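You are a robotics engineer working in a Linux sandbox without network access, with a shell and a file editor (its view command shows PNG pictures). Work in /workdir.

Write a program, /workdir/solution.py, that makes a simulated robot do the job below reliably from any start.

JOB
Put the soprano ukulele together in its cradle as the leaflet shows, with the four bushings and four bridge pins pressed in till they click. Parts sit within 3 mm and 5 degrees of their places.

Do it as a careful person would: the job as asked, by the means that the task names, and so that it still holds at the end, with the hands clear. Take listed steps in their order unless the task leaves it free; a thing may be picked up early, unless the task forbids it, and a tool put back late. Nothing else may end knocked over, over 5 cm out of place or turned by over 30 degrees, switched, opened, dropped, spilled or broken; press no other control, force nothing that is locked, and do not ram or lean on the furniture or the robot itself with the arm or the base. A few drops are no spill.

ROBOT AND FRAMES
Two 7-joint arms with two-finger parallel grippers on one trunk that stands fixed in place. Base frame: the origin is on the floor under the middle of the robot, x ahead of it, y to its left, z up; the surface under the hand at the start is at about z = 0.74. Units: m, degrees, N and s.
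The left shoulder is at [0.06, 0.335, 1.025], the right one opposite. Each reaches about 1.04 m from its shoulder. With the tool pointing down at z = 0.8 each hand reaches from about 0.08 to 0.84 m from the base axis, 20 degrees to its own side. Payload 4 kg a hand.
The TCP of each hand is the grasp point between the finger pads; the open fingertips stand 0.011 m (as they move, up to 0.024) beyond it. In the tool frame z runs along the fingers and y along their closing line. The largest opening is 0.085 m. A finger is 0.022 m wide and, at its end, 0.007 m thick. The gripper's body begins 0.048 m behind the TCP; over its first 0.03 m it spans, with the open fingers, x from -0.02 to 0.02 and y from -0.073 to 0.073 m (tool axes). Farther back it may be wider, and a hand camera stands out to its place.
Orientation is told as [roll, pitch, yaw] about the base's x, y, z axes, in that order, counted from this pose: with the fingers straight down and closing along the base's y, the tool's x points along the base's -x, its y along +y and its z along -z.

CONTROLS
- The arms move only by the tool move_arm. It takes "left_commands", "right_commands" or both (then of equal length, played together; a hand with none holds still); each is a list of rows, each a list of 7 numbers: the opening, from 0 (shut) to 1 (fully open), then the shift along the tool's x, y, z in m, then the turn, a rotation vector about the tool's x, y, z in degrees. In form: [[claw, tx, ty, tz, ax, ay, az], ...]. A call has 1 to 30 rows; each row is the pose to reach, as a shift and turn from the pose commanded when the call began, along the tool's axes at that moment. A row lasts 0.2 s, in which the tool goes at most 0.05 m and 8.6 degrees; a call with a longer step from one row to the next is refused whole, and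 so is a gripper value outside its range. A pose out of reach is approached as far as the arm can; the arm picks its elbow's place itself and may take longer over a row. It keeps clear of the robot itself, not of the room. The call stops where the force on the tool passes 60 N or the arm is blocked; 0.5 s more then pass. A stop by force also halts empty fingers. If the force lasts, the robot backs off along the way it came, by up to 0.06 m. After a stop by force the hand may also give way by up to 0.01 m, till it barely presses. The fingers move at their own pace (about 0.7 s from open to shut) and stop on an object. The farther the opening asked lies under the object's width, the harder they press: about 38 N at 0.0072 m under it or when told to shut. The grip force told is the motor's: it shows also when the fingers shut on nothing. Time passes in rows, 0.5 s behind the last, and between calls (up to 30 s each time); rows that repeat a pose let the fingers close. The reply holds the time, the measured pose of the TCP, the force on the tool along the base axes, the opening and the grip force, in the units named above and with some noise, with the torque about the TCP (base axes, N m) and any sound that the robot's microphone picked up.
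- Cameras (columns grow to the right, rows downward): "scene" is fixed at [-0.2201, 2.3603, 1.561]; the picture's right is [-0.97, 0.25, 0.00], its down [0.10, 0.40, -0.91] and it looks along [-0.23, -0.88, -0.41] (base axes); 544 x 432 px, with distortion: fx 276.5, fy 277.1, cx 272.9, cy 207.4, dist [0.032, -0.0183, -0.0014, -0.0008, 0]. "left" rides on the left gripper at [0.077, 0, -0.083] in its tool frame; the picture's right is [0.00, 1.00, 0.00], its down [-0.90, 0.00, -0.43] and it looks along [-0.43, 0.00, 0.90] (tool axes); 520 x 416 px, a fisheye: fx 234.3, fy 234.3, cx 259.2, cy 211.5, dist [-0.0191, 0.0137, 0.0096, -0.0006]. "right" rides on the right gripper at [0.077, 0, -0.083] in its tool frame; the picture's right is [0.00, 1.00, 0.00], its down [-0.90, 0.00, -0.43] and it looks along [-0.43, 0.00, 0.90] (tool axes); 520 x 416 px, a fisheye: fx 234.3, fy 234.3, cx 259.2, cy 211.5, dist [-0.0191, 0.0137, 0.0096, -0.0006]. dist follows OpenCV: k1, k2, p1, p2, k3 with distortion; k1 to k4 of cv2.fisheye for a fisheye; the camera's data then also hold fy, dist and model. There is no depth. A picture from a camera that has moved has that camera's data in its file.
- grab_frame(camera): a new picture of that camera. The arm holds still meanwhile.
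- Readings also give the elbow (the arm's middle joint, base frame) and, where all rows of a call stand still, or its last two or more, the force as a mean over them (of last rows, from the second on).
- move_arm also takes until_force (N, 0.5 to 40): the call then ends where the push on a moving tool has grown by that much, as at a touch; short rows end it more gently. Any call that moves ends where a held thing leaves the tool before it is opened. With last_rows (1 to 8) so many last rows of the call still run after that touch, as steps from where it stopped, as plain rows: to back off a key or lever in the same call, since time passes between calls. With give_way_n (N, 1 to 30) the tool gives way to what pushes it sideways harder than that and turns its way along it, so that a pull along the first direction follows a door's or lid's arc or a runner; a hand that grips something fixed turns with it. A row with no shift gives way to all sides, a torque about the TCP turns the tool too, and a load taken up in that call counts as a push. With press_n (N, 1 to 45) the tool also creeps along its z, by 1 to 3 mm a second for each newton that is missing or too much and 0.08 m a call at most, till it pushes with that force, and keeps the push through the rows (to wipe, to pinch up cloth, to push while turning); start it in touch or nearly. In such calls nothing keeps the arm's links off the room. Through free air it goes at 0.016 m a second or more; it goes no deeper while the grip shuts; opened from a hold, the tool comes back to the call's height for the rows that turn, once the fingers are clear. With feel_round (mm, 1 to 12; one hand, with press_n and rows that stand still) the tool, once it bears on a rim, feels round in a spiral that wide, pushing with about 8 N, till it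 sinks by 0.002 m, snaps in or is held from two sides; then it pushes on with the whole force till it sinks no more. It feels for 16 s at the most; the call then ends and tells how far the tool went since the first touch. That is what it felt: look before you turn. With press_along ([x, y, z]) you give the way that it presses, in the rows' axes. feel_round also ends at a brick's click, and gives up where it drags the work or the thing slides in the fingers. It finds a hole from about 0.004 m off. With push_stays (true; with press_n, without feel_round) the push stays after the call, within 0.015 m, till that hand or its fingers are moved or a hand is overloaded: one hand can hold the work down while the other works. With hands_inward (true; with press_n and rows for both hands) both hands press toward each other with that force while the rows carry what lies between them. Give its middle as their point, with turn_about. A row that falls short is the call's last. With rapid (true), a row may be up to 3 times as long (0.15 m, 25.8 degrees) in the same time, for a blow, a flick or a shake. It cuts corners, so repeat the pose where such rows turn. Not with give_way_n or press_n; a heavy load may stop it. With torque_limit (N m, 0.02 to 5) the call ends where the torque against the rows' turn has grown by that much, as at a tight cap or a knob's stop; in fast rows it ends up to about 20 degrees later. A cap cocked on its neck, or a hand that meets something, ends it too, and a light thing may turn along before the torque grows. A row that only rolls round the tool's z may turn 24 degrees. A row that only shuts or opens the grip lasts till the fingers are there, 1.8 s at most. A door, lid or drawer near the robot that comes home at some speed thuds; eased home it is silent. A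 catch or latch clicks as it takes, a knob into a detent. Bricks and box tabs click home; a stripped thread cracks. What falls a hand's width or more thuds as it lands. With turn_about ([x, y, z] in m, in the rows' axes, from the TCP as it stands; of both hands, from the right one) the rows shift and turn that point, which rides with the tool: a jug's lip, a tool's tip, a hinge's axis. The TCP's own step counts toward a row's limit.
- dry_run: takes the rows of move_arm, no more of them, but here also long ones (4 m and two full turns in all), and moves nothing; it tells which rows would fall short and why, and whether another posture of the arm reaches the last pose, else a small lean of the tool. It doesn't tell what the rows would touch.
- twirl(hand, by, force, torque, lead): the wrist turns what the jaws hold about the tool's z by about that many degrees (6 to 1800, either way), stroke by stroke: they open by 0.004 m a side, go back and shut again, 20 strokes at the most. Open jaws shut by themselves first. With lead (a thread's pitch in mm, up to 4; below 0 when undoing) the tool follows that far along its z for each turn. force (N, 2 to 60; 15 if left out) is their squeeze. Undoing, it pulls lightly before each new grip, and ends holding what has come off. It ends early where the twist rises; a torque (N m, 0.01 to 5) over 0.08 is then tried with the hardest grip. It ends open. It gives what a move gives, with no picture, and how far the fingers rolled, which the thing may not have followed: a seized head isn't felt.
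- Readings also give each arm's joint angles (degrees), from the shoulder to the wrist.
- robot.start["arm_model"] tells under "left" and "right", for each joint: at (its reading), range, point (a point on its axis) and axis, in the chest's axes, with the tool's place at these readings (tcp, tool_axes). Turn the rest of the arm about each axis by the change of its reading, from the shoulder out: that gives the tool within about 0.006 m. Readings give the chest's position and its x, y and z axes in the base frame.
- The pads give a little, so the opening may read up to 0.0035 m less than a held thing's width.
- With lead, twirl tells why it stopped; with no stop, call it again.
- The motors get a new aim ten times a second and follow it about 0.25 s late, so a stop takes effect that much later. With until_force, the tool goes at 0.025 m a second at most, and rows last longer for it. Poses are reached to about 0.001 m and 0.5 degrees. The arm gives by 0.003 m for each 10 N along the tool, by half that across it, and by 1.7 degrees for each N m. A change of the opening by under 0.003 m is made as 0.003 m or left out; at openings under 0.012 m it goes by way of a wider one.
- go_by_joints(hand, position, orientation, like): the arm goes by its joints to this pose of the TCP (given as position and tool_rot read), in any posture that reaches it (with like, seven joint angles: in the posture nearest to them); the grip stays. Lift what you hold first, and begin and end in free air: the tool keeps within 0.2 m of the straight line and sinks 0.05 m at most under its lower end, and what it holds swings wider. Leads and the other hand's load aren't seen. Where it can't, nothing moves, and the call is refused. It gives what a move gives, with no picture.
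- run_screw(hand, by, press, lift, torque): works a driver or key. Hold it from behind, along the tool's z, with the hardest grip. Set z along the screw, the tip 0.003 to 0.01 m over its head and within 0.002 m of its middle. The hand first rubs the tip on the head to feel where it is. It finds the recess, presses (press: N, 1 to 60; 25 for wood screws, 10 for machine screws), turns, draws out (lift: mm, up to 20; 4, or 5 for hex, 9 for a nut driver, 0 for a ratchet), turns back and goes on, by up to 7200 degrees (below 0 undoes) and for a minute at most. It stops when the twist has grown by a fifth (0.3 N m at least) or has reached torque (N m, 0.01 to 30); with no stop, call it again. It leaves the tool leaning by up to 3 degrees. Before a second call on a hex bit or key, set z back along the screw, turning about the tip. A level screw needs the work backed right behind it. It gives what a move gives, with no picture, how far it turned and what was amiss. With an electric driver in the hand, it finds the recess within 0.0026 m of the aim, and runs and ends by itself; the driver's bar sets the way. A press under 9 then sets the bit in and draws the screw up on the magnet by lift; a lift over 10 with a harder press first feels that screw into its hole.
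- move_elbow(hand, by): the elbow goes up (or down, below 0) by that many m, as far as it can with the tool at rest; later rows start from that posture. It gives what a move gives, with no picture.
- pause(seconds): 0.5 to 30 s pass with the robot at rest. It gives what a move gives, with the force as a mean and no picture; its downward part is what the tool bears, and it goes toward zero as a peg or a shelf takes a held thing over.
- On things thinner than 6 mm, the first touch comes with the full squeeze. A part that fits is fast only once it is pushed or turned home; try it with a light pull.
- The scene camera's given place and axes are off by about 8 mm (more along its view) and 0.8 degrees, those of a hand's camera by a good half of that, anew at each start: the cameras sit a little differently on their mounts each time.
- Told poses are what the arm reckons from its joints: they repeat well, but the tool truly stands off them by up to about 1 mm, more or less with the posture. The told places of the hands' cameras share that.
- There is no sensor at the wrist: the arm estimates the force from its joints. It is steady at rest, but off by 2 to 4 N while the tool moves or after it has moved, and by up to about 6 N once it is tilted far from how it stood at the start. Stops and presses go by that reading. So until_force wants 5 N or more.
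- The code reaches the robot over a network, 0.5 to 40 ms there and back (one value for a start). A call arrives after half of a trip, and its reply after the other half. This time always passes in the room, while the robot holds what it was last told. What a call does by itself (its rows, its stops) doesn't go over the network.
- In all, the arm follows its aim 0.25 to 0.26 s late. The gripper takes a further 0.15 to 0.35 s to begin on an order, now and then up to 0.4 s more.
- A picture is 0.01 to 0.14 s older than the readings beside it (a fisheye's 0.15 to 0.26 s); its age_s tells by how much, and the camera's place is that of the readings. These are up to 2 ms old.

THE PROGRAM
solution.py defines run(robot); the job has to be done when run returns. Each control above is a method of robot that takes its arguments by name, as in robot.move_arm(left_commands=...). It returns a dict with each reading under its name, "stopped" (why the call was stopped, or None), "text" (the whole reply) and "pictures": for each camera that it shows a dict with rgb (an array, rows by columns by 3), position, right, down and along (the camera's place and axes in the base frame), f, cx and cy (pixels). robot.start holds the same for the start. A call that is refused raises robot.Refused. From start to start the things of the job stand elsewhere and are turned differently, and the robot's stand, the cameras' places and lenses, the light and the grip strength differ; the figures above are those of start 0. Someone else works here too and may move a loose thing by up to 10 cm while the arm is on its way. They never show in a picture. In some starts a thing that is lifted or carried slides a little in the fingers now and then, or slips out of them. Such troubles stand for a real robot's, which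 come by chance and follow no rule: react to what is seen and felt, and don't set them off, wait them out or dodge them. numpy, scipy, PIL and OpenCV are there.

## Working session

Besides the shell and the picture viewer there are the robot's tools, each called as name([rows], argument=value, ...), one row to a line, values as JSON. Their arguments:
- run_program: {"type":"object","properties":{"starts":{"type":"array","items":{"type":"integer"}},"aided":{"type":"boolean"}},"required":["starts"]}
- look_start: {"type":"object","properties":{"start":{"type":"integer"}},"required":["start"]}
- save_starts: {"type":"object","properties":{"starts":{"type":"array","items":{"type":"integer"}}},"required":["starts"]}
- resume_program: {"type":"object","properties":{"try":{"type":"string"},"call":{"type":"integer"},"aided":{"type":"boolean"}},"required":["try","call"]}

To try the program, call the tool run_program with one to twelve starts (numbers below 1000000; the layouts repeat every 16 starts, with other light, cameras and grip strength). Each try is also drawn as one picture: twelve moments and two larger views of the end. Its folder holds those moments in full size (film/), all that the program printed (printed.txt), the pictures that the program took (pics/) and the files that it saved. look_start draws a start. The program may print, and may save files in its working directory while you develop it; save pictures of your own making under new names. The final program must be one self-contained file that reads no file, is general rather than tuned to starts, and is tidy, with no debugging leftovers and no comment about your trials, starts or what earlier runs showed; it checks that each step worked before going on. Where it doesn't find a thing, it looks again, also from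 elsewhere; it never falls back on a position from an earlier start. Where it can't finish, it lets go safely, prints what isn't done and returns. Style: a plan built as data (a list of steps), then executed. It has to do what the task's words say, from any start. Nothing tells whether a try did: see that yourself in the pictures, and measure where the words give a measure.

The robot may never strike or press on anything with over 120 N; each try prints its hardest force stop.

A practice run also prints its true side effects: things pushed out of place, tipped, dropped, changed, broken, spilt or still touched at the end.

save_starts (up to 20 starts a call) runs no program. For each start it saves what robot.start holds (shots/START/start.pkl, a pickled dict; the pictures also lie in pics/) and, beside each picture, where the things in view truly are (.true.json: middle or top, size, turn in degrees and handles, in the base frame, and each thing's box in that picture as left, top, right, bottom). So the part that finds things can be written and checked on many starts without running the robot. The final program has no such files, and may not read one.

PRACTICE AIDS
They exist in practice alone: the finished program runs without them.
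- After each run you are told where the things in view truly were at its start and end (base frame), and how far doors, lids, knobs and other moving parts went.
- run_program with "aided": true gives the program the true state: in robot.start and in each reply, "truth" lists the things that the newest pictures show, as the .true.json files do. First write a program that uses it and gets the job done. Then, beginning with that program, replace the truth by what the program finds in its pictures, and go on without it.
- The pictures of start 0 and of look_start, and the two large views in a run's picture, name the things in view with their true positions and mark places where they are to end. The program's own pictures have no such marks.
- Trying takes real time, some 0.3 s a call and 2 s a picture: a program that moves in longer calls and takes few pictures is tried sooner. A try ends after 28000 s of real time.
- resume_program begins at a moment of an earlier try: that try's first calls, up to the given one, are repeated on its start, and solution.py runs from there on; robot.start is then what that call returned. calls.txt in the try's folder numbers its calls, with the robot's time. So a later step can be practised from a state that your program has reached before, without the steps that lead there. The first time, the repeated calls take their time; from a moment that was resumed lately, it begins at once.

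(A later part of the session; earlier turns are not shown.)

View /workdir/v/a.png

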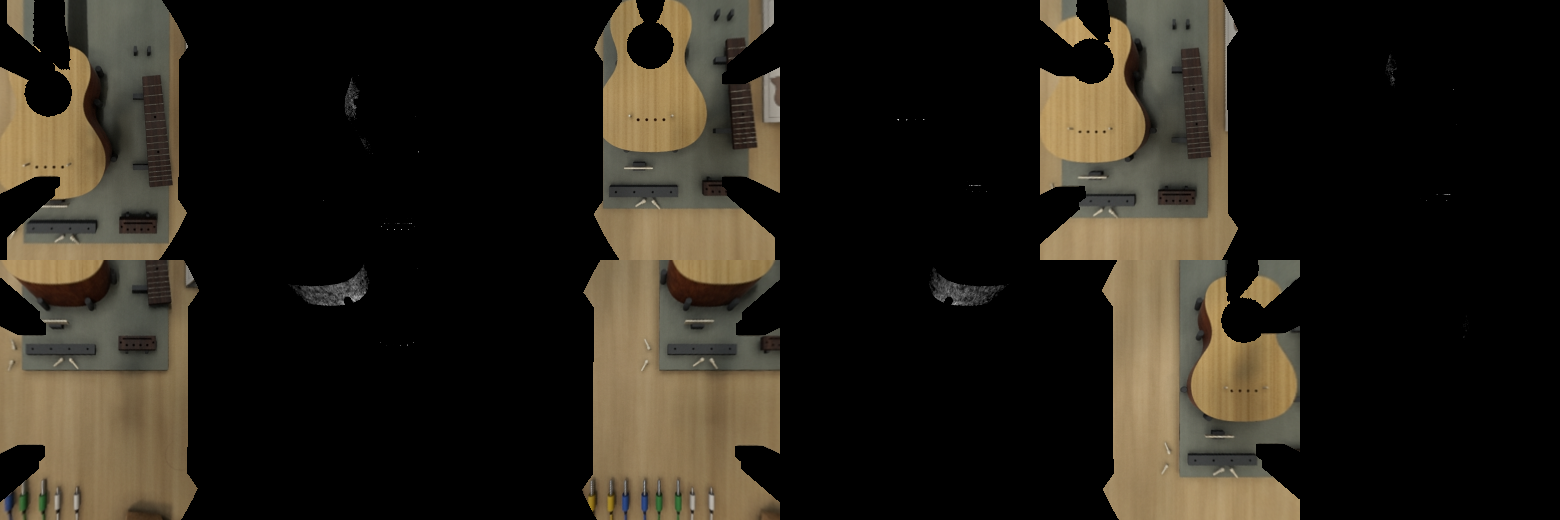

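```bash
cd /workdir && wc -l src/*.py && cat src/10_geometry.py src/20_vision.py
```

```text
   84 src/10_geometry.py
  294 src/20_vision.py
  124 src/30_shapes.py
  138 src/33_kit.py
  166 src/35_search.py
  214 src/40_hand.py
  133 src/50_bench.py
  427 src/60_work.py
   31 src/90_run.py
 1611 total
import copy
import re
from collections import namedtuple
from dataclasses import dataclass, field
from functools import cached_property, reduce
from itertools import combinations

import cv2
import numpy as np
from scipy import ndimage, optimize
from scipy.spatial.transform import Rotation


# ---------------------------------------------------------------- geometry

X, Y, Z = np.eye(3)


def pose(position=(0, 0, 0), rotation=np.eye(3)):
    T = np.eye(4)
    T[:3, :3], T[:3, 3] = rotation, position
    return T


def shift(x=0.0, y=0.0, z=0.0):
    return pose((x, y, z))


def turn(axis, degrees):
    """A turn about a unit axis through the origin."""
    a = np.radians(degrees)
    K = np.array([[0, -axis[2], axis[1]], [axis[2], 0, -axis[0]], [-axis[1], axis[0], 0]])
    return pose(rotation=np.eye(3) + np.sin(a) * K + (1 - np.cos(a)) * K @ K)


def nudge(six):
    """The pose given by a shift and a rotation vector in degrees."""
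    return pose(six[:3], Rotation.from_rotvec(six[3:6], degrees=True).as_matrix())


def as_six(T):
    return np.r_[T[:3, 3], Rotation.from_matrix(T[:3, :3]).as_rotvec(degrees=True)]


def inv(T):
    return pose(-T[:3, :3].T @ T[:3, 3], T[:3, :3].T)


def apply(T, points):
    return np.asarray(points, float) @ T[:3, :3].T + T[:3, 3]


def norm(vectors):
    return np.sqrt(np.einsum("...i,...i", vectors, vectors))


def unit(vectors):
    return vectors / (norm(vectors)[..., None] + 1e-12)


def angle_between(a, b):
    return np.degrees(np.arccos(np.clip(unit(a) @ unit(b), -1, 1)))


def heading(vector):
    return np.degrees(np.arctan2(vector[1], vector[0]))


def gap_between(A, B):
    """How far apart two poses are: (millimetres, degrees)."""
    six = as_six(inv(A) @ B)
    return norm(six[:3]), norm(six[3:])


def roll_of(T):
    """The share of a turn that is about its own z, from -180 to 180 degrees."""
    return np.degrees(np.arctan2(T[1, 0] - T[0, 1], T[0, 0] + T[1, 1]))


def at_height(T, z):
    return shift(z=z - T[2, 3]) @ T


DOWN = turn(Y, 180)     # the tool pointing down, its camera on the robot's side


# ---------------------------------------------------------------- pictures and edge fitting

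# Mixes of red, green and blue in which one material stands out from its surroundings.
GREY = (0.33, 0.34, 0.33)
RED = (1.0, 0.0, 0.0)
GREEN = (0.0, 1.0, 0.0)
BONE = (0.0, 0.0, 1.0)
WOOD = (0.85, -1.0, 0.0)
ROSEWOOD = (1.7, -2.2, 0.0)
BRASS = (-0.15, 1.0, -1.0)

# Kinds of edge: the mix rises or falls outward, or is a thin bright or dark line.
RISE, FALL, BRIGHT_LINE, DARK_LINE = 1, -1, 2, -2

Edges = namedtuple("Edges", "points along outward mix kind")


@dataclass(eq=False)
class Solid:
    """A convex solid, and the kind of edge that it makes against its background, if it makes any."""
    corners: np.ndarray
    mix: tuple = None
    kind: int = FALL


def fingertip(gap):
    """How far the fingertips stand beyond the TCP at an opening."""
    return np.sqrt(57.5 ** 2 - (gap / 2 - 5.5) ** 2) - 33.15


def hand_blocks(gap):
    """Boxes, in the tool's frame, round the parts of the hand that its camera sees: (low, high)."""
    tip, half = fingertip(gap), gap / 2
    blocks = [((-22, -78, -200), (22, 78, -54))]
    for near, inner, outer, back in ((10, half + 0.3, half + 9, 0), (9, half + 8, half + 15, 5),
                                     (14, half, 78, 44), (20, min(half, 28), 78, 56)):
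        blocks += [((-12, inner, -200), (near, outer, tip - back)), ((-12, -outer, -200), (near, -inner, tip - back))]
    return np.array(blocks)


class View:
    """A picture from a hand's fisheye camera, with the place it was taken from."""

    def __init__(self, picture, hand):
        self.hand, self.gap = hand, hand.gap
        self.rgb = np.asarray(picture["rgb"], np.float32)
        axes = np.array([picture["right"], picture["down"], picture["along"]], float).T
        self.told = pose(np.array(picture["position"]) * 1000, Rotation.from_matrix(axes).as_matrix())
        self.focal = np.array([picture["f"], picture.get("fy", picture["f"])])
        self.centre = np.array([picture["cx"], picture["cy"]])
        self.bend = np.r_[np.array(picture["dist"])[3::-1], 1]
        self.mixes = {}
        self.hidden = np.zeros(self.rgb.shape[:2], np.uint8)

    @property
    def tool(self):
        return self.told @ inv(self.hand.told_mount)

    @property
    def camera(self):
        return self.tool @ self.hand.mount

    def lens(self, points):
        """Pixels of points given in the camera's frame."""
        radius = norm(points[..., :2]) + 1e-9
        angle = np.arctan2(radius, points[..., 2])
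        bent = angle * np.polyval(self.bend, angle ** 2)
        return points[..., :2] * (bent / radius)[..., None] * self.focal + self.centre

    def pixels(self, points):
        return self.lens(apply(inv(self.camera), points))

    def rays(self, px):
        """The directions, in the room, in which some pixels look."""
        flat = (np.asarray(px, float) - self.centre) / self.focal
        angle = bent = norm(flat)[..., None]
        for _ in range(6):
            angle = bent / np.polyval(self.bend, angle ** 2)
        return np.concatenate([unit(flat) * np.sin(angle), np.cos(angle)], -1) @ self.camera[:3, :3].T

    def sees(self, points, rim=6):
        """Which points, in the camera's frame, lie in the picture and not behind the hand."""
        px = self.lens(points)
        height, width = self.rgb.shape[:2]
        seen = (points[..., 2] > 0) & (norm(px - self.centre) < width / 2 - rim)
        seen &= (px[..., 1] > rim) & (px[..., 1] < height - rim)
        slopes = 1 / np.float32(np.moveaxis(points @ self.hand.mount[:3, :3].T + 1e-9, -1, 0))
        for block in np.float32(hand_blocks(self.gap) - self.hand.mount[:3, 3]):
            spans = [(low * slope, high * slope) for low, high, slope in zip(*block, slopes)]
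            enter = reduce(np.maximum, (np.minimum(*span) for span in spans))
            leave = reduce(np.minimum, (np.maximum(*span) for span in spans))
            seen &= (enter > leave) | (enter > 1)
        cells = np.clip(np.rint(px), 0, (width - 1, height - 1)).astype(int)
        return seen & (self.hidden[cells[..., 1], cells[..., 0]] == 0)

    def behind(self, solids):
        """The same picture, less what some convex solids hide; each is given by its corners."""
        view = copy.copy(self)
        view.hidden = self.hidden.copy()
        for corners in solids:
            ring = silhouette(corners, perspective(corners, self.camera[:3, 3]))
            border = np.linspace(ring, np.roll(ring, -1, 0), 8, axis=1).reshape(-1, 3)
            outline = [np.int32(self.pixels(border) * 16)]
            cv2.fillPoly(view.hidden, outline, 1, shift=4)
            cv2.polylines(view.hidden, outline, True, 1, 2, shift=4)
        return view

    def sample(self, mix, px):
        if mix not in self.mixes:
            mixed = (self.rgb * self.hand.balance) @ np.array(mix)
            self.mixes[mix] = cv2.GaussianBlur(mixed, (0, 0), 0.6)
        return ndimage.map_coordinates(self.mixes[mix], [px[..., 1], px[..., 0]], order=1, mode="nearest")

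    def colours(self, points):
        """The colours at a grid of points of the room, and which of them are in sight."""
        local = apply(inv(self.camera), points)
        px = self.lens(local).astype(np.float32)
        colours = cv2.remap(self.rgb, px[..., 0], px[..., 1], cv2.INTER_LINEAR)
        return colours * self.hand.balance, self.sees(local)


@dataclass
class Shape:
    """What a thing looks like: convex solids give its outline, marks lie on its upper side."""
    solids: list = field(default_factory=list)
    marks: list = field(default_factory=list)
    spacing: float = 2.0

    @cached_property
    def corners(self):
        return np.vstack([solid.corners for solid in self.solids] or [mark.points for mark in self.marks])

    @cached_property
    def middle(self):
        return (self.corners.min(0) + self.corners.max(0)) / 2

    @cached_property
    def bulk(self):
        """A grid of points that fills the boxes round its solids."""
        grids = [np.meshgrid(*(np.linspace(low, high, int((high - low) / 6) + 2)
                               for low, high in zip(solid.corners.min(0), solid.corners.max(0))))
                 for solid in self.solids]
        return np.vstack([np.stack(grid, -1).reshape(-1, 3) for grid in grids])

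    def solids_at(self, place):
        return [apply(place, solid.corners) for solid in self.solids]

    def edges(self, eye):
        """The edges that show from a point given in the shape's frame."""
        return (self.marks if eye[2] > 0 else []) + self.outline(eye)

    def outline(self, eye):
        if not any(solid.mix for solid in self.solids):
            return []
        flat = perspective(self.corners, eye)
        rings = [silhouette(solid.corners, flat) for solid in self.solids]
        outlines, found = [flat(ring) for ring in rings], []
        for solid, ring in zip(self.solids, rings):
            if solid.mix is None:
                continue
            sides = np.roll(ring, -1, 0) - ring
            ends = np.cumsum(norm(sides))
            spots = np.arange(self.spacing / 2, ends[-1], self.spacing)
            side = np.searchsorted(ends, spots)
            along = unit(sides[side])
            points = ring[side] + sides[side] - along * (ends[side] - spots)[:, None]
            outward = unit(np.cross(along, points - eye))
            outward *= np.sign(((points - solid.corners.mean(0)) * outward).sum(1))[:, None]
            free = angle_sine(along, points - eye) > 0.35
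            beside = flat(points + 0.6 * outward)
            for other, outline in zip(rings, outlines):
                if other is not ring and (outline.max(0) > beside.min(0)).all() and (outline.min(0) < beside.max(0)).all():
                    free &= ~inside_convex(outline, beside)
            found.append(Edges(points[free], along[free], outward[free], solid.mix, solid.kind))
        return merged(found)


def perspective(corners, eye):
    """A function that flattens points as an eye sees them when it looks toward some corners."""
    ahead = unit(unit(corners - eye).mean(0))
    across = np.linalg.svd(ahead[None])[2][1:]
    return lambda points: (points - eye) @ across.T / np.maximum((points - eye) @ ahead, 1)[:, None]


def silhouette(corners, flat):
    return corners[cv2.convexHull(np.float32(flat(corners) * 1000), returnPoints=False)[:, 0]]


def merged(marks):
    """The same edges, those of one mix and kind joined."""
    kinds = dict.fromkeys((m.mix, m.kind) for m in marks)
    return [Edges(*(np.vstack([m[k] for m in marks if (m.mix, m.kind) == key]) for k in range(3)), *key)
            for key in kinds]


def angle_sine(a, b):
    return norm(np.cross(unit(a), unit(b)))


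def hull(points):
    """The outline of some points, seen from above."""
    return cv2.convexHull(np.float32(points[:, :2]).copy())[:, 0].astype(float)


def inside_convex(ring, points):
    sides, to = np.roll(ring, -1, 0) - ring, points[..., None, :] - ring
    turns = sides[:, 0] * to[..., 1] - sides[:, 1] * to[..., 0]
    return (turns > 0).all(-1) | (turns < 0).all(-1)


def match_edges(view, shape, place, reach):
    """Pairs the visible edge points of a shape with the picture's edges within reach (pixels).

    place is the shape's pose in the camera's frame. Returns the points, the pixels found for
    them, the directions searched and weights, which are zero where there is no edge.
    """
    found = [(np.zeros((0, 3)), np.zeros((0, 2)), np.zeros((0, 2)), np.zeros(0))]
    steps = np.arange(-reach - 2, reach + 2.01, 0.5)
    for edges in shape.edges(inv(place)[:3, 3]):
        seen = view.sees(apply(place, edges.points + 0.8 * edges.outward))
        if not seen.any():
            continue
        points = edges.points[seen]
        px, further, outside = (view.lens(apply(place, points + 0.1 * d))
                                for d in (0, edges.along[seen], edges.outward[seen]))
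        tangent = unit(further - px)
        normal = tangent[:, ::-1] * (-1, 1)
        normal *= np.sign((normal * (outside - px)).sum(1))[:, None]
        line = px[:, None] + steps[:, None] * normal[:, None]
        profile = np.mean([view.sample(edges.mix, line + k * tangent[:, None]) for k in (-1, 0, 1)], 0)
        if abs(edges.kind) == 1:
            answer = (profile[:, 5:-1] - profile[:, 1:-5]) * edges.kind / 2
        else:
            answer = (2 * profile[:, 3:-3] - profile[:, 6:] - profile[:, :-6]) * edges.kind / 4
        before, middle, after = answer[:, :-2], answer[:, 1:-1], answer[:, 2:]
        merit = np.where((middle >= before) & (middle > after), middle, 0)
        merit = merit * np.exp(-0.5 * (steps[4:-4] / (0.8 * reach)) ** 2)
        best = np.arange(len(points)), merit.argmax(1)
        a, b, c = before[best], middle[best], after[best]
        offset = steps[4:-4][best[1]] + 0.25 * np.clip((a - c) / np.minimum(a - 2 * b + c, -1e-6), -2, 2)
        weight = np.where(merit[best] > 1.2, np.minimum(b / 6, 1), 0)
        found.append((points, px + offset[:, None] * normal, normal, weight))
    return [np.concatenate(column) for column in zip(*found)]


def refine(sights, spread, reaches):
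    """Finds the parameters, near zero, that lay shapes onto the edges in their pictures.

    sights are (view, shape, place), place giving the shape's pose in the camera's frame for some
    parameters; spread says how far each parameter is expected from zero. Returns the parameters
    and, for each sight, how many edge points were in view and how many of them fit.
    """
    spread = np.maximum(np.array(spread, float), 1e-4)
    x, loose = np.zeros(len(spread)), np.flatnonzero(spread > 1e-3)

    def misfits(x):
        return [((view.lens(apply(place(x), points)) - px) * normal).sum(1)
                for (view, _, place), (points, px, normal, _) in zip(sights, matches)]

    for reach in reaches:
        matches = [match_edges(view, shape, place(x), reach) for view, shape, place in sights]
        strength = np.concatenate([m[3] for m in matches])
        misfit = np.concatenate(misfits(x))
        slopes = np.zeros((len(misfit), len(x)))
        for k in loose:
            slopes[:, k] = (np.concatenate(misfits(x + 0.01 * np.eye(len(x))[k])) - misfit) / 0.01
        step = np.zeros(len(x))
        for width in (0.8, 0.5, 0.3, 0.25, 0.25):
            weight = 3 * strength / (1 + ((misfit + slopes @ step) / (width * reach)) ** 2) ** 2
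            step = -np.linalg.solve(slopes.T @ (weight[:, None] * slopes) + np.diag(spread ** -2),
                                    slopes.T @ (weight * misfit) + x / spread ** 2)
        x = x + step
    return x, [(len(r), float((m[3] * (abs(r) < 0.8)).sum())) for r, m in zip(misfits(x), matches)]


Fit = namedtuple("Fit", "pose score scores")
NEAR, WIDE = (3, 2, 2), (8, 6, 4, 3, 2, 2)


def fit(views, shape, guess, spread, reaches=WIDE, axes=None):
    """The pose of a shape near a guess, and the share of its edges that the pictures confirm.

    spread holds the doubt in the guess: shifts along some axes, then turns about them. Unless
    given, these are the room's axes through the shape's middle.
    """
    if axes is None:
        axes = pose(apply(guess, shape.middle))
    local = inv(axes) @ guess
    sights = [(view, shape, lambda x, eye=inv(view.camera) @ axes: eye @ nudge(x) @ local) for view in views]
    x, counts = refine(sights, spread, reaches)
    seen, fitting = np.array(counts).T
    return Fit(axes @ nudge(x) @ local, fitting.sum() / max(seen.sum(), 16), fitting / np.maximum(seen, 16))
```

```bash
cd /workdir && cat src/30_shapes.py src/33_kit.py
```

```text
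# ---------------------------------------------------------------- the kit's shapes
# Every part has its own frame: x across the strings, y toward the tail, z up, origin on its top.

def line(a, b, count, mix, kind, trim=1.5):
    """Edge points from a to b in a level plane; outward is to the right of the way."""
    a, b = np.array(a, float), np.array(b, float)
    along = unit(b - a)
    points = np.linspace(a + trim * along, b - trim * along, count)
    return Edges(points, np.tile(along, (count, 1)), np.tile(np.cross(along, Z), (count, 1)), mix, kind)


def circle(x, y, radius, count, mix, kind, z=0.0):
    a = np.arange(count) * 2 * np.pi / count
    outward = np.c_[np.cos(a), np.sin(a), 0 * a]
    return Edges(radius * outward + (x, y, z), np.cross(Z, outward), outward, mix, kind)


def rectangle(x, y0, y1, mix, kind, count):
    return [line((-x, y0, 0), (x, y0, 0), count, mix, kind), line((x, y1, 0), (-x, y1, 0), count, mix, kind),
            line((x, y0, 0), (x, y1, 0), 3, mix, kind, 0.9), line((-x, y1, 0), (-x, y0, 0), 3, mix, kind, 0.9)]


def mirrored(points):
    points = np.array(points, float)
    return np.vstack([points, points * (-1, 1, 1)])


def prism(half_outline, top, bottom):
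    return mirrored([(x, y, z) for x, y in half_outline for z in (top, bottom)])


def rounded(sections):
    """A solid with a flat top through half ellipses, each given as (y, half width, depth)."""
    return mirrored([(width * np.cos(a), y, -depth * np.sin(a))
                     for y, width, depth in sections for a in np.radians(range(0, 91, 15))])


def lathed(profile, x=0.0, y=0.0):
    a = np.arange(24) * np.pi / 12
    return np.vstack([np.c_[x + r * np.cos(a), y + r * np.sin(a), z + 0 * a] for r, z in profile])


def finger_shape(gap):
    """The outline of the open fingertips, in the tool's frame turned over."""
    marks, tip = [], fingertip(gap)
    for side in (-1, 1):
        inner, outer = side * gap / 2, side * (gap / 2 + 8.3)
        for a, b, outward, count in (((-8, inner, tip), (5, inner, tip), Z, 8),
                                     ((-11, inner, tip - 3), (-11, inner, tip - 19), -side * Y, 8),
                                     ((8.3, inner + 2 * side, tip), (8.3, outer - 2 * side, tip), Z, 3)):
            points = np.linspace(a, b, count)
            marks.append(Edges(apply(DOWN, points), apply(DOWN, np.tile(unit(points[1] - points[0]), (count, 1))),
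                               apply(DOWN, np.tile(outward, (count, 1))), RED, RISE))
    return Shape(marks=merged(marks))


STRINGS = (-19.5, -6.5, 6.5, 19.5)
POSTS = [(x, y) for y in (-207.75, -242.8) for x in (16.15, -16.15)]

BODY_OUTLINE = [(0, -72.4), (20, -71.5), (40, -66), (53, -56), (59, -44), (61, -30), (58.6, -15), (53.6, 0),
                (50, 20), (52, 30), (59.6, 45), (69.4, 60), (77.4, 75), (83.4, 90), (84.5, 105), (82, 120),
                (74.6, 135), (65, 145), (52, 153), (34, 158), (0, 161)]
ROSETTE = [circle(0, 0, 21.75, 40, GREY, RISE), circle(0, 0, 24.9, 50, GREY, DARK_LINE),
           circle(0, 0, 32.5, 60, GREY, DARK_LINE)]
MORTISE = [line((10.85, -58.85, 0), (-10.85, -58.85, 0), 10, GREY, RISE, 2),
           line((7.2, -72, 0), (10.85, -58.85, 0), 6, GREY, RISE, 2),
           line((-10.85, -58.85, 0), (-7.2, -72, 0), 6, GREY, RISE, 2)]
BODY_HOLES = [circle(x, 112, 2.03, 12, GREY, RISE) for x in STRINGS]
BODY = Shape(marks=merged(ROSETTE + MORTISE + BODY_HOLES))

NECK_SOLIDS = [
    Solid(rounded([(0, 21.05, 17), (-171.8, 17.3, 13.5)]), WOOD),
    Solid(mirrored([(6.4, 0, 0), (10.6, 13.95, 0), (3.7, 0, -39), (7.6, 12.5, -39)]), WOOD),
    Solid(rounded([(0, 21.05, 39), (-10, 20.8, 39), (-38, 20.2, 17)])),
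    Solid(prism([(17.3, -171), (17.3, -184)], 0, -14)),
    Solid(prism([(17.3, -183), (25.75, -194.5), (28.6, -262.5), (13, -268.35), (0, -270.6)], -3.15, -13), WOOD),
]
NECK_KEYS = [Solid(prism([(47.5, y - 8), (47.5, y + 8)], -16, -24)) for _, y in POSTS[::2]]
NECK_DOWELS = [Solid(lathed([(1.8, 0), (1.8, 4.6), (1.1, 5.6)], 0, y)) for y in (-26.0, -92.8)]
NECK_POSTS = [Solid(lathed([(2.45, -3), (2.45, 11.6)], x, y)) for x, y in POSTS]
NECK = Shape(NECK_SOLIDS + NECK_KEYS + NECK_DOWELS + NECK_POSTS, spacing=3.0)
HEAD = Shape(NECK_SOLIDS[3:] + NECK_KEYS + NECK_POSTS,
             merged([circle(x, y, 2.45, 20, WOOD, RISE, 11.6) for x, y in POSTS]), 2.5)

FRETS = [345 * (1 - 2 ** (-k / 12)) for k in range(1, 16)]
FRETBOARD = Shape([Solid(prism([(17.25, 0), (21.9, 211)], 0, -5), ROSEWOOD)],
                  merged([line((-14, y, 0.5), (14, y, 0.5), 6, GREY, BRIGHT_LINE) for y in FRETS]
                         + [circle(0, y, 2.1, 12, GREY, RISE) for y in (78.85, 145.6)]), 4.0)

BRIDGE = Shape([Solid(prism([(35.9, -12.85), (35.9, 12.85)], 0, -8), GREEN, RISE)],
               merged([circle(x, 5, 2.2, 10, RED, RISE) for x in STRINGS]
                      + [circle(x, 0, 2.0, 10, RED, RISE) for x in (-31, 31)]
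                      + rectangle(27.5, -8.8, -5.1, RED, RISE, 14)))


def bone_block(length, width, height):
    """A white block, of which the top is much brighter than the sides."""
    return Shape([Solid(prism([(length / 2, -width / 2), (length / 2, width / 2)], 0, -height))],
                 merged(rectangle(length / 2, -width / 2, width / 2, BONE, FALL, int(length / 2))))


def held_bone_block(length, width, height):
    """The same between the fingers, where its ends show against what it is held over."""
    x, y = length / 2, width / 2
    return Shape(bone_block(length, width, height).solids,
                 merged([line((x, -y, -height), (x, y, -height), 9, BONE, FALL, 0.9),
                         line((-x, y, 0), (-x, -y, 0), 9, BONE, FALL, 0.9)]))


NUT_SIZE, SADDLE_SIZE = (34, 4.9, 11), (53.6, 2.9, 10)

BUSHING = Shape([Solid(lathed([(5.75, 0), (5.75, -6)]), BRASS), Solid(lathed([(6.65, -5.3), (6.65, -6.9)]), BRASS)],
                [circle(0, 0, 3.05, 14, BRASS, RISE)], 1.0)

# A pin's origin is the middle of its ball; it points down.
PIN_LENGTH = 21.2
PIN_BALL = lathed([(3.45 * np.cos(a), 3.7 * np.sin(a)) for a in np.radians(range(-75, 91, 15))])
PIN_HEAD = Shape([Solid(PIN_BALL, BONE), Solid(lathed([(2.9, -3.9), (2.9, -4.9)]), BONE)], spacing=0.8)
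PIN = Shape(PIN_HEAD.solids + [Solid(lathed([(1.85, -3), (1.55, -18.2), (0.9, -PIN_LENGTH)]), BONE)], spacing=0.8)
# In the fingers' shade its ball is darker than the body's top, and its point paler than the bridge.
HELD_PIN = Shape([Solid(PIN_BALL, RED, RISE), Solid(lathed([(3.45, 0), (3.45, -5)])),
                  Solid(lathed([(2.0, -3), (1.7, -19.4), (1.4, -20.8), (0.7, -21.6)]), GREY)], spacing=0.5)


# ---------------------------------------------------------------- the parts and the workboard

# Mixes of the logarithms of red, green and blue in which a material stands out in any light.
PALE, YELLOW, REDDISH = (0, 0, 1), (0, 0.7, -0.7), (2.2, -2.8, 0.15)


@dataclass(eq=False)
class Kind:
    """A kind of part: how it looks, how it may lie and how it is held."""
    name: str
    side: str               # the hand that fits it
    count: int
    shape: Shape
    tint: tuple
    grip: tuple             # x, y, z of the fingertips' middle and the yaw of the tool
    width: float            # between the fingers
    holders: tuple = ()     # where the workboard's holders take it, in the body's frame
    tip: float = 0.0        # how far it is tipped about its x when it is taken
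    lyings: tuple = (0,)    # how far it may be tipped about its x when it lies about
    period: int = 360       # the turn about its z that leaves it the same, 0 if any does
    least: float = 0.5      # the share of its edges that pictures have to confirm
    in_hand: Shape = None   # how it looks between the fingers, if that is different
    glints: tuple = ()      # pale details that could be taken for small parts

    @property
    def long(self):
        return np.ptp(self.shape.corners[:, 1]) > 100

    def lying(self, tip):
        """Its pose when it lies tipped on a floor, with its middle over the origin."""
        corners = apply(turn(X, tip), self.shape.corners)
        middle = (corners.min(0) + corners.max(0)) / 2
        return shift(-middle[0], -middle[1], -corners[:, 2].min()) @ turn(X, tip)


BODIES = Kind("body", None, 1, BODY, None, None, None)
NECKS = Kind("neck", "right", 1, NECK, REDDISH, (0, -95, -14, -90), 38.0, [(144.8, -108.1, -15.1)], lyings=(0, 4),
             least=0.6, glints=[solid.corners for solid in NECK_KEYS + NECK_DOWELS + NECK_POSTS])
FRETBOARDS = Kind("fretboard", "left", 1, FRETBOARD, REDDISH, (0, 110, -4.3, 90), 40.0, [(152, -45.7, -40)],
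                  least=0.55, glints=[prism([(21, y - 1), (21, y + 1)], 1, 0) for y in FRETS])
NUTS = Kind("nut", "right", 1, bone_block(*NUT_SIZE), PALE, (0, 0, -4.5, 180), 5.2, [(142, -425.6, -36.3)], period=180,
            in_hand=held_bone_block(*NUT_SIZE))
BUSHINGS = Kind("bushing", "right", 4, BUSHING, YELLOW, (0, 0, -4.5, 180), 12.3,
                [(-53, -390.6, -40.1), (-23, -435.6, -40.1), (7, -390.6, -40.1), (37, -435.6, -40.1)], period=0)
BRIDGES = Kind("bridge", "left", 1, BRIDGE, REDDISH, (0, 0, -6.5, 180), 26.0, [(137, 239.4, -39.1)], least=0.35)
SADDLES = Kind("saddle", "left", 1, bone_block(*SADDLE_SIZE), PALE, (0, 0, -4, 180), 3.2, [(-23, 199.4, -37.3)],
               period=180, in_hand=held_bone_block(*SADDLE_SIZE))
PINS = Kind("pin", "left", 4, PIN, PALE, (0, -7, -3.6, 90), 7.0, tip=83, lyings=(83,), period=0, least=0.55,
            in_hand=HELD_PIN)
KINDS = [NECKS, FRETBOARDS, BRIDGES, NUTS, SADDLES, BUSHINGS, PINS]


@dataclass(eq=False)
class Part:
    """One part, and where it was last seen."""
    kind: Kind
    pose: np.ndarray
    fitted: bool = False

    @property
    def middle(self):
        return apply(self.pose, self.kind.shape.middle)

    def overlaps(self, other):
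        """Whether both would be one and the same part."""
        return other.kind is self.kind and norm(other.middle - self.middle) < 0.8 * self.kind.width


def box(x0, x1, y0, y1):
    return np.array([(x0, y0), (x1, y0), (x1, y1), (x0, y1)], float)


def disc(radius, x=0.0, y=0.0):
    return lathed([(radius, 0)], x, y)[:, :2]


def both_sides(half_outline):
    return np.vstack([half_outline, np.array(half_outline)[::-1] * (-1, 1)])


# Outlines and heights, in the body's frame, of the workboard and what is fixed to it.
BOARD, TABLE = -55.2, -68.2
FIXTURES = [
    (box(-98.5, 202, -471, 288), BOARD),
    (both_sides(BODY_OUTLINE), 0),
    *[(disc(5.5, side * x, y), -35) for side in (-1, 1) for x, y in ((91.5, 107), (46, 162), (60.5, 10), (64, -46))],
    (box(-7, 7, -317, -276), -13.5),
    (box(138, 152, -350, -308), -28),
    *[(box(x - 4, x + 4, -106, -94), -47) for x in (131.5, 158.5)],
    *[(box(124, 180, y - 4, y + 4), -45) for y in (-13, 127)],
    (box(134, 150, -434, -417), -47),
    *[(disc(4, x, y), -47) for x, y, _ in BUSHINGS.holders],
    *[(box(x - 4, x + 4, 222, 257), -47) for x in (117, 157)],
    (box(-35, -11, 191, 208), -47),
    (box(-81.7, 54.3, 239, 259), -46.5),
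]


class Relief:
    """A map of how high the workboard, its fixtures and some parts stand."""

    CELL, CORNER, SIZE = 0.5, np.array([-320, -640]), np.array([1280, 2360])

    def __init__(self, board, parts):
        self.board, self.parts = board, parts
        outlines = list(FIXTURES)
        for part in parts:
            outlines += [(hull(corners), corners[:, 2].max())
                         for corners in part.kind.shape.solids_at(inv(board) @ part.pose)]
        self.heights = np.full(self.SIZE[::-1], TABLE, np.float32)
        for outline, top in sorted(outlines, key=lambda item: item[1]):
            cv2.fillPoly(self.heights, [np.int32((outline - self.CORNER) / self.CELL * 16)], float(top), shift=4)

    def under(self, points):
        """The height in the room of what lies under some points."""
        cells = np.rint((apply(inv(self.board), points)[..., :2] - self.CORNER) / self.CELL)
        cells = np.clip(cells, 0, self.SIZE - 1).astype(int)
        return self.heights[cells[..., 1], cells[..., 0]] + self.board[2, 3]

    def gap(self, points):
        """By how much the lowest of some points clears what is under it."""
        return (points[..., 2] - self.under(points)).min(-1)

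    def leaves_room(self, tool, opening):
        """Whether a hand would stand clear of everything, the leaflet behind the workboard included."""
        points = apply(tool, hand_underside(opening))
        x, _, z = apply(inv(self.board), points).T
        return self.gap(points) > -2 and (x < 226 + 0.4 * (z - TABLE)).all()

    def in_sight(self, eye, point):
        return self.gap(point + np.arange(8, 120)[:, None] * unit(eye - point)) > 0

    def on_bench(self, points):
        """Whether points lie clear of the leaflet and of the things beyond the workboard's ends."""
        x, y, _ = np.moveaxis(apply(inv(self.board), points), -1, 0)
        return (-280 < x) & (x < 245) & (-570 < y) & (y < 460)
```

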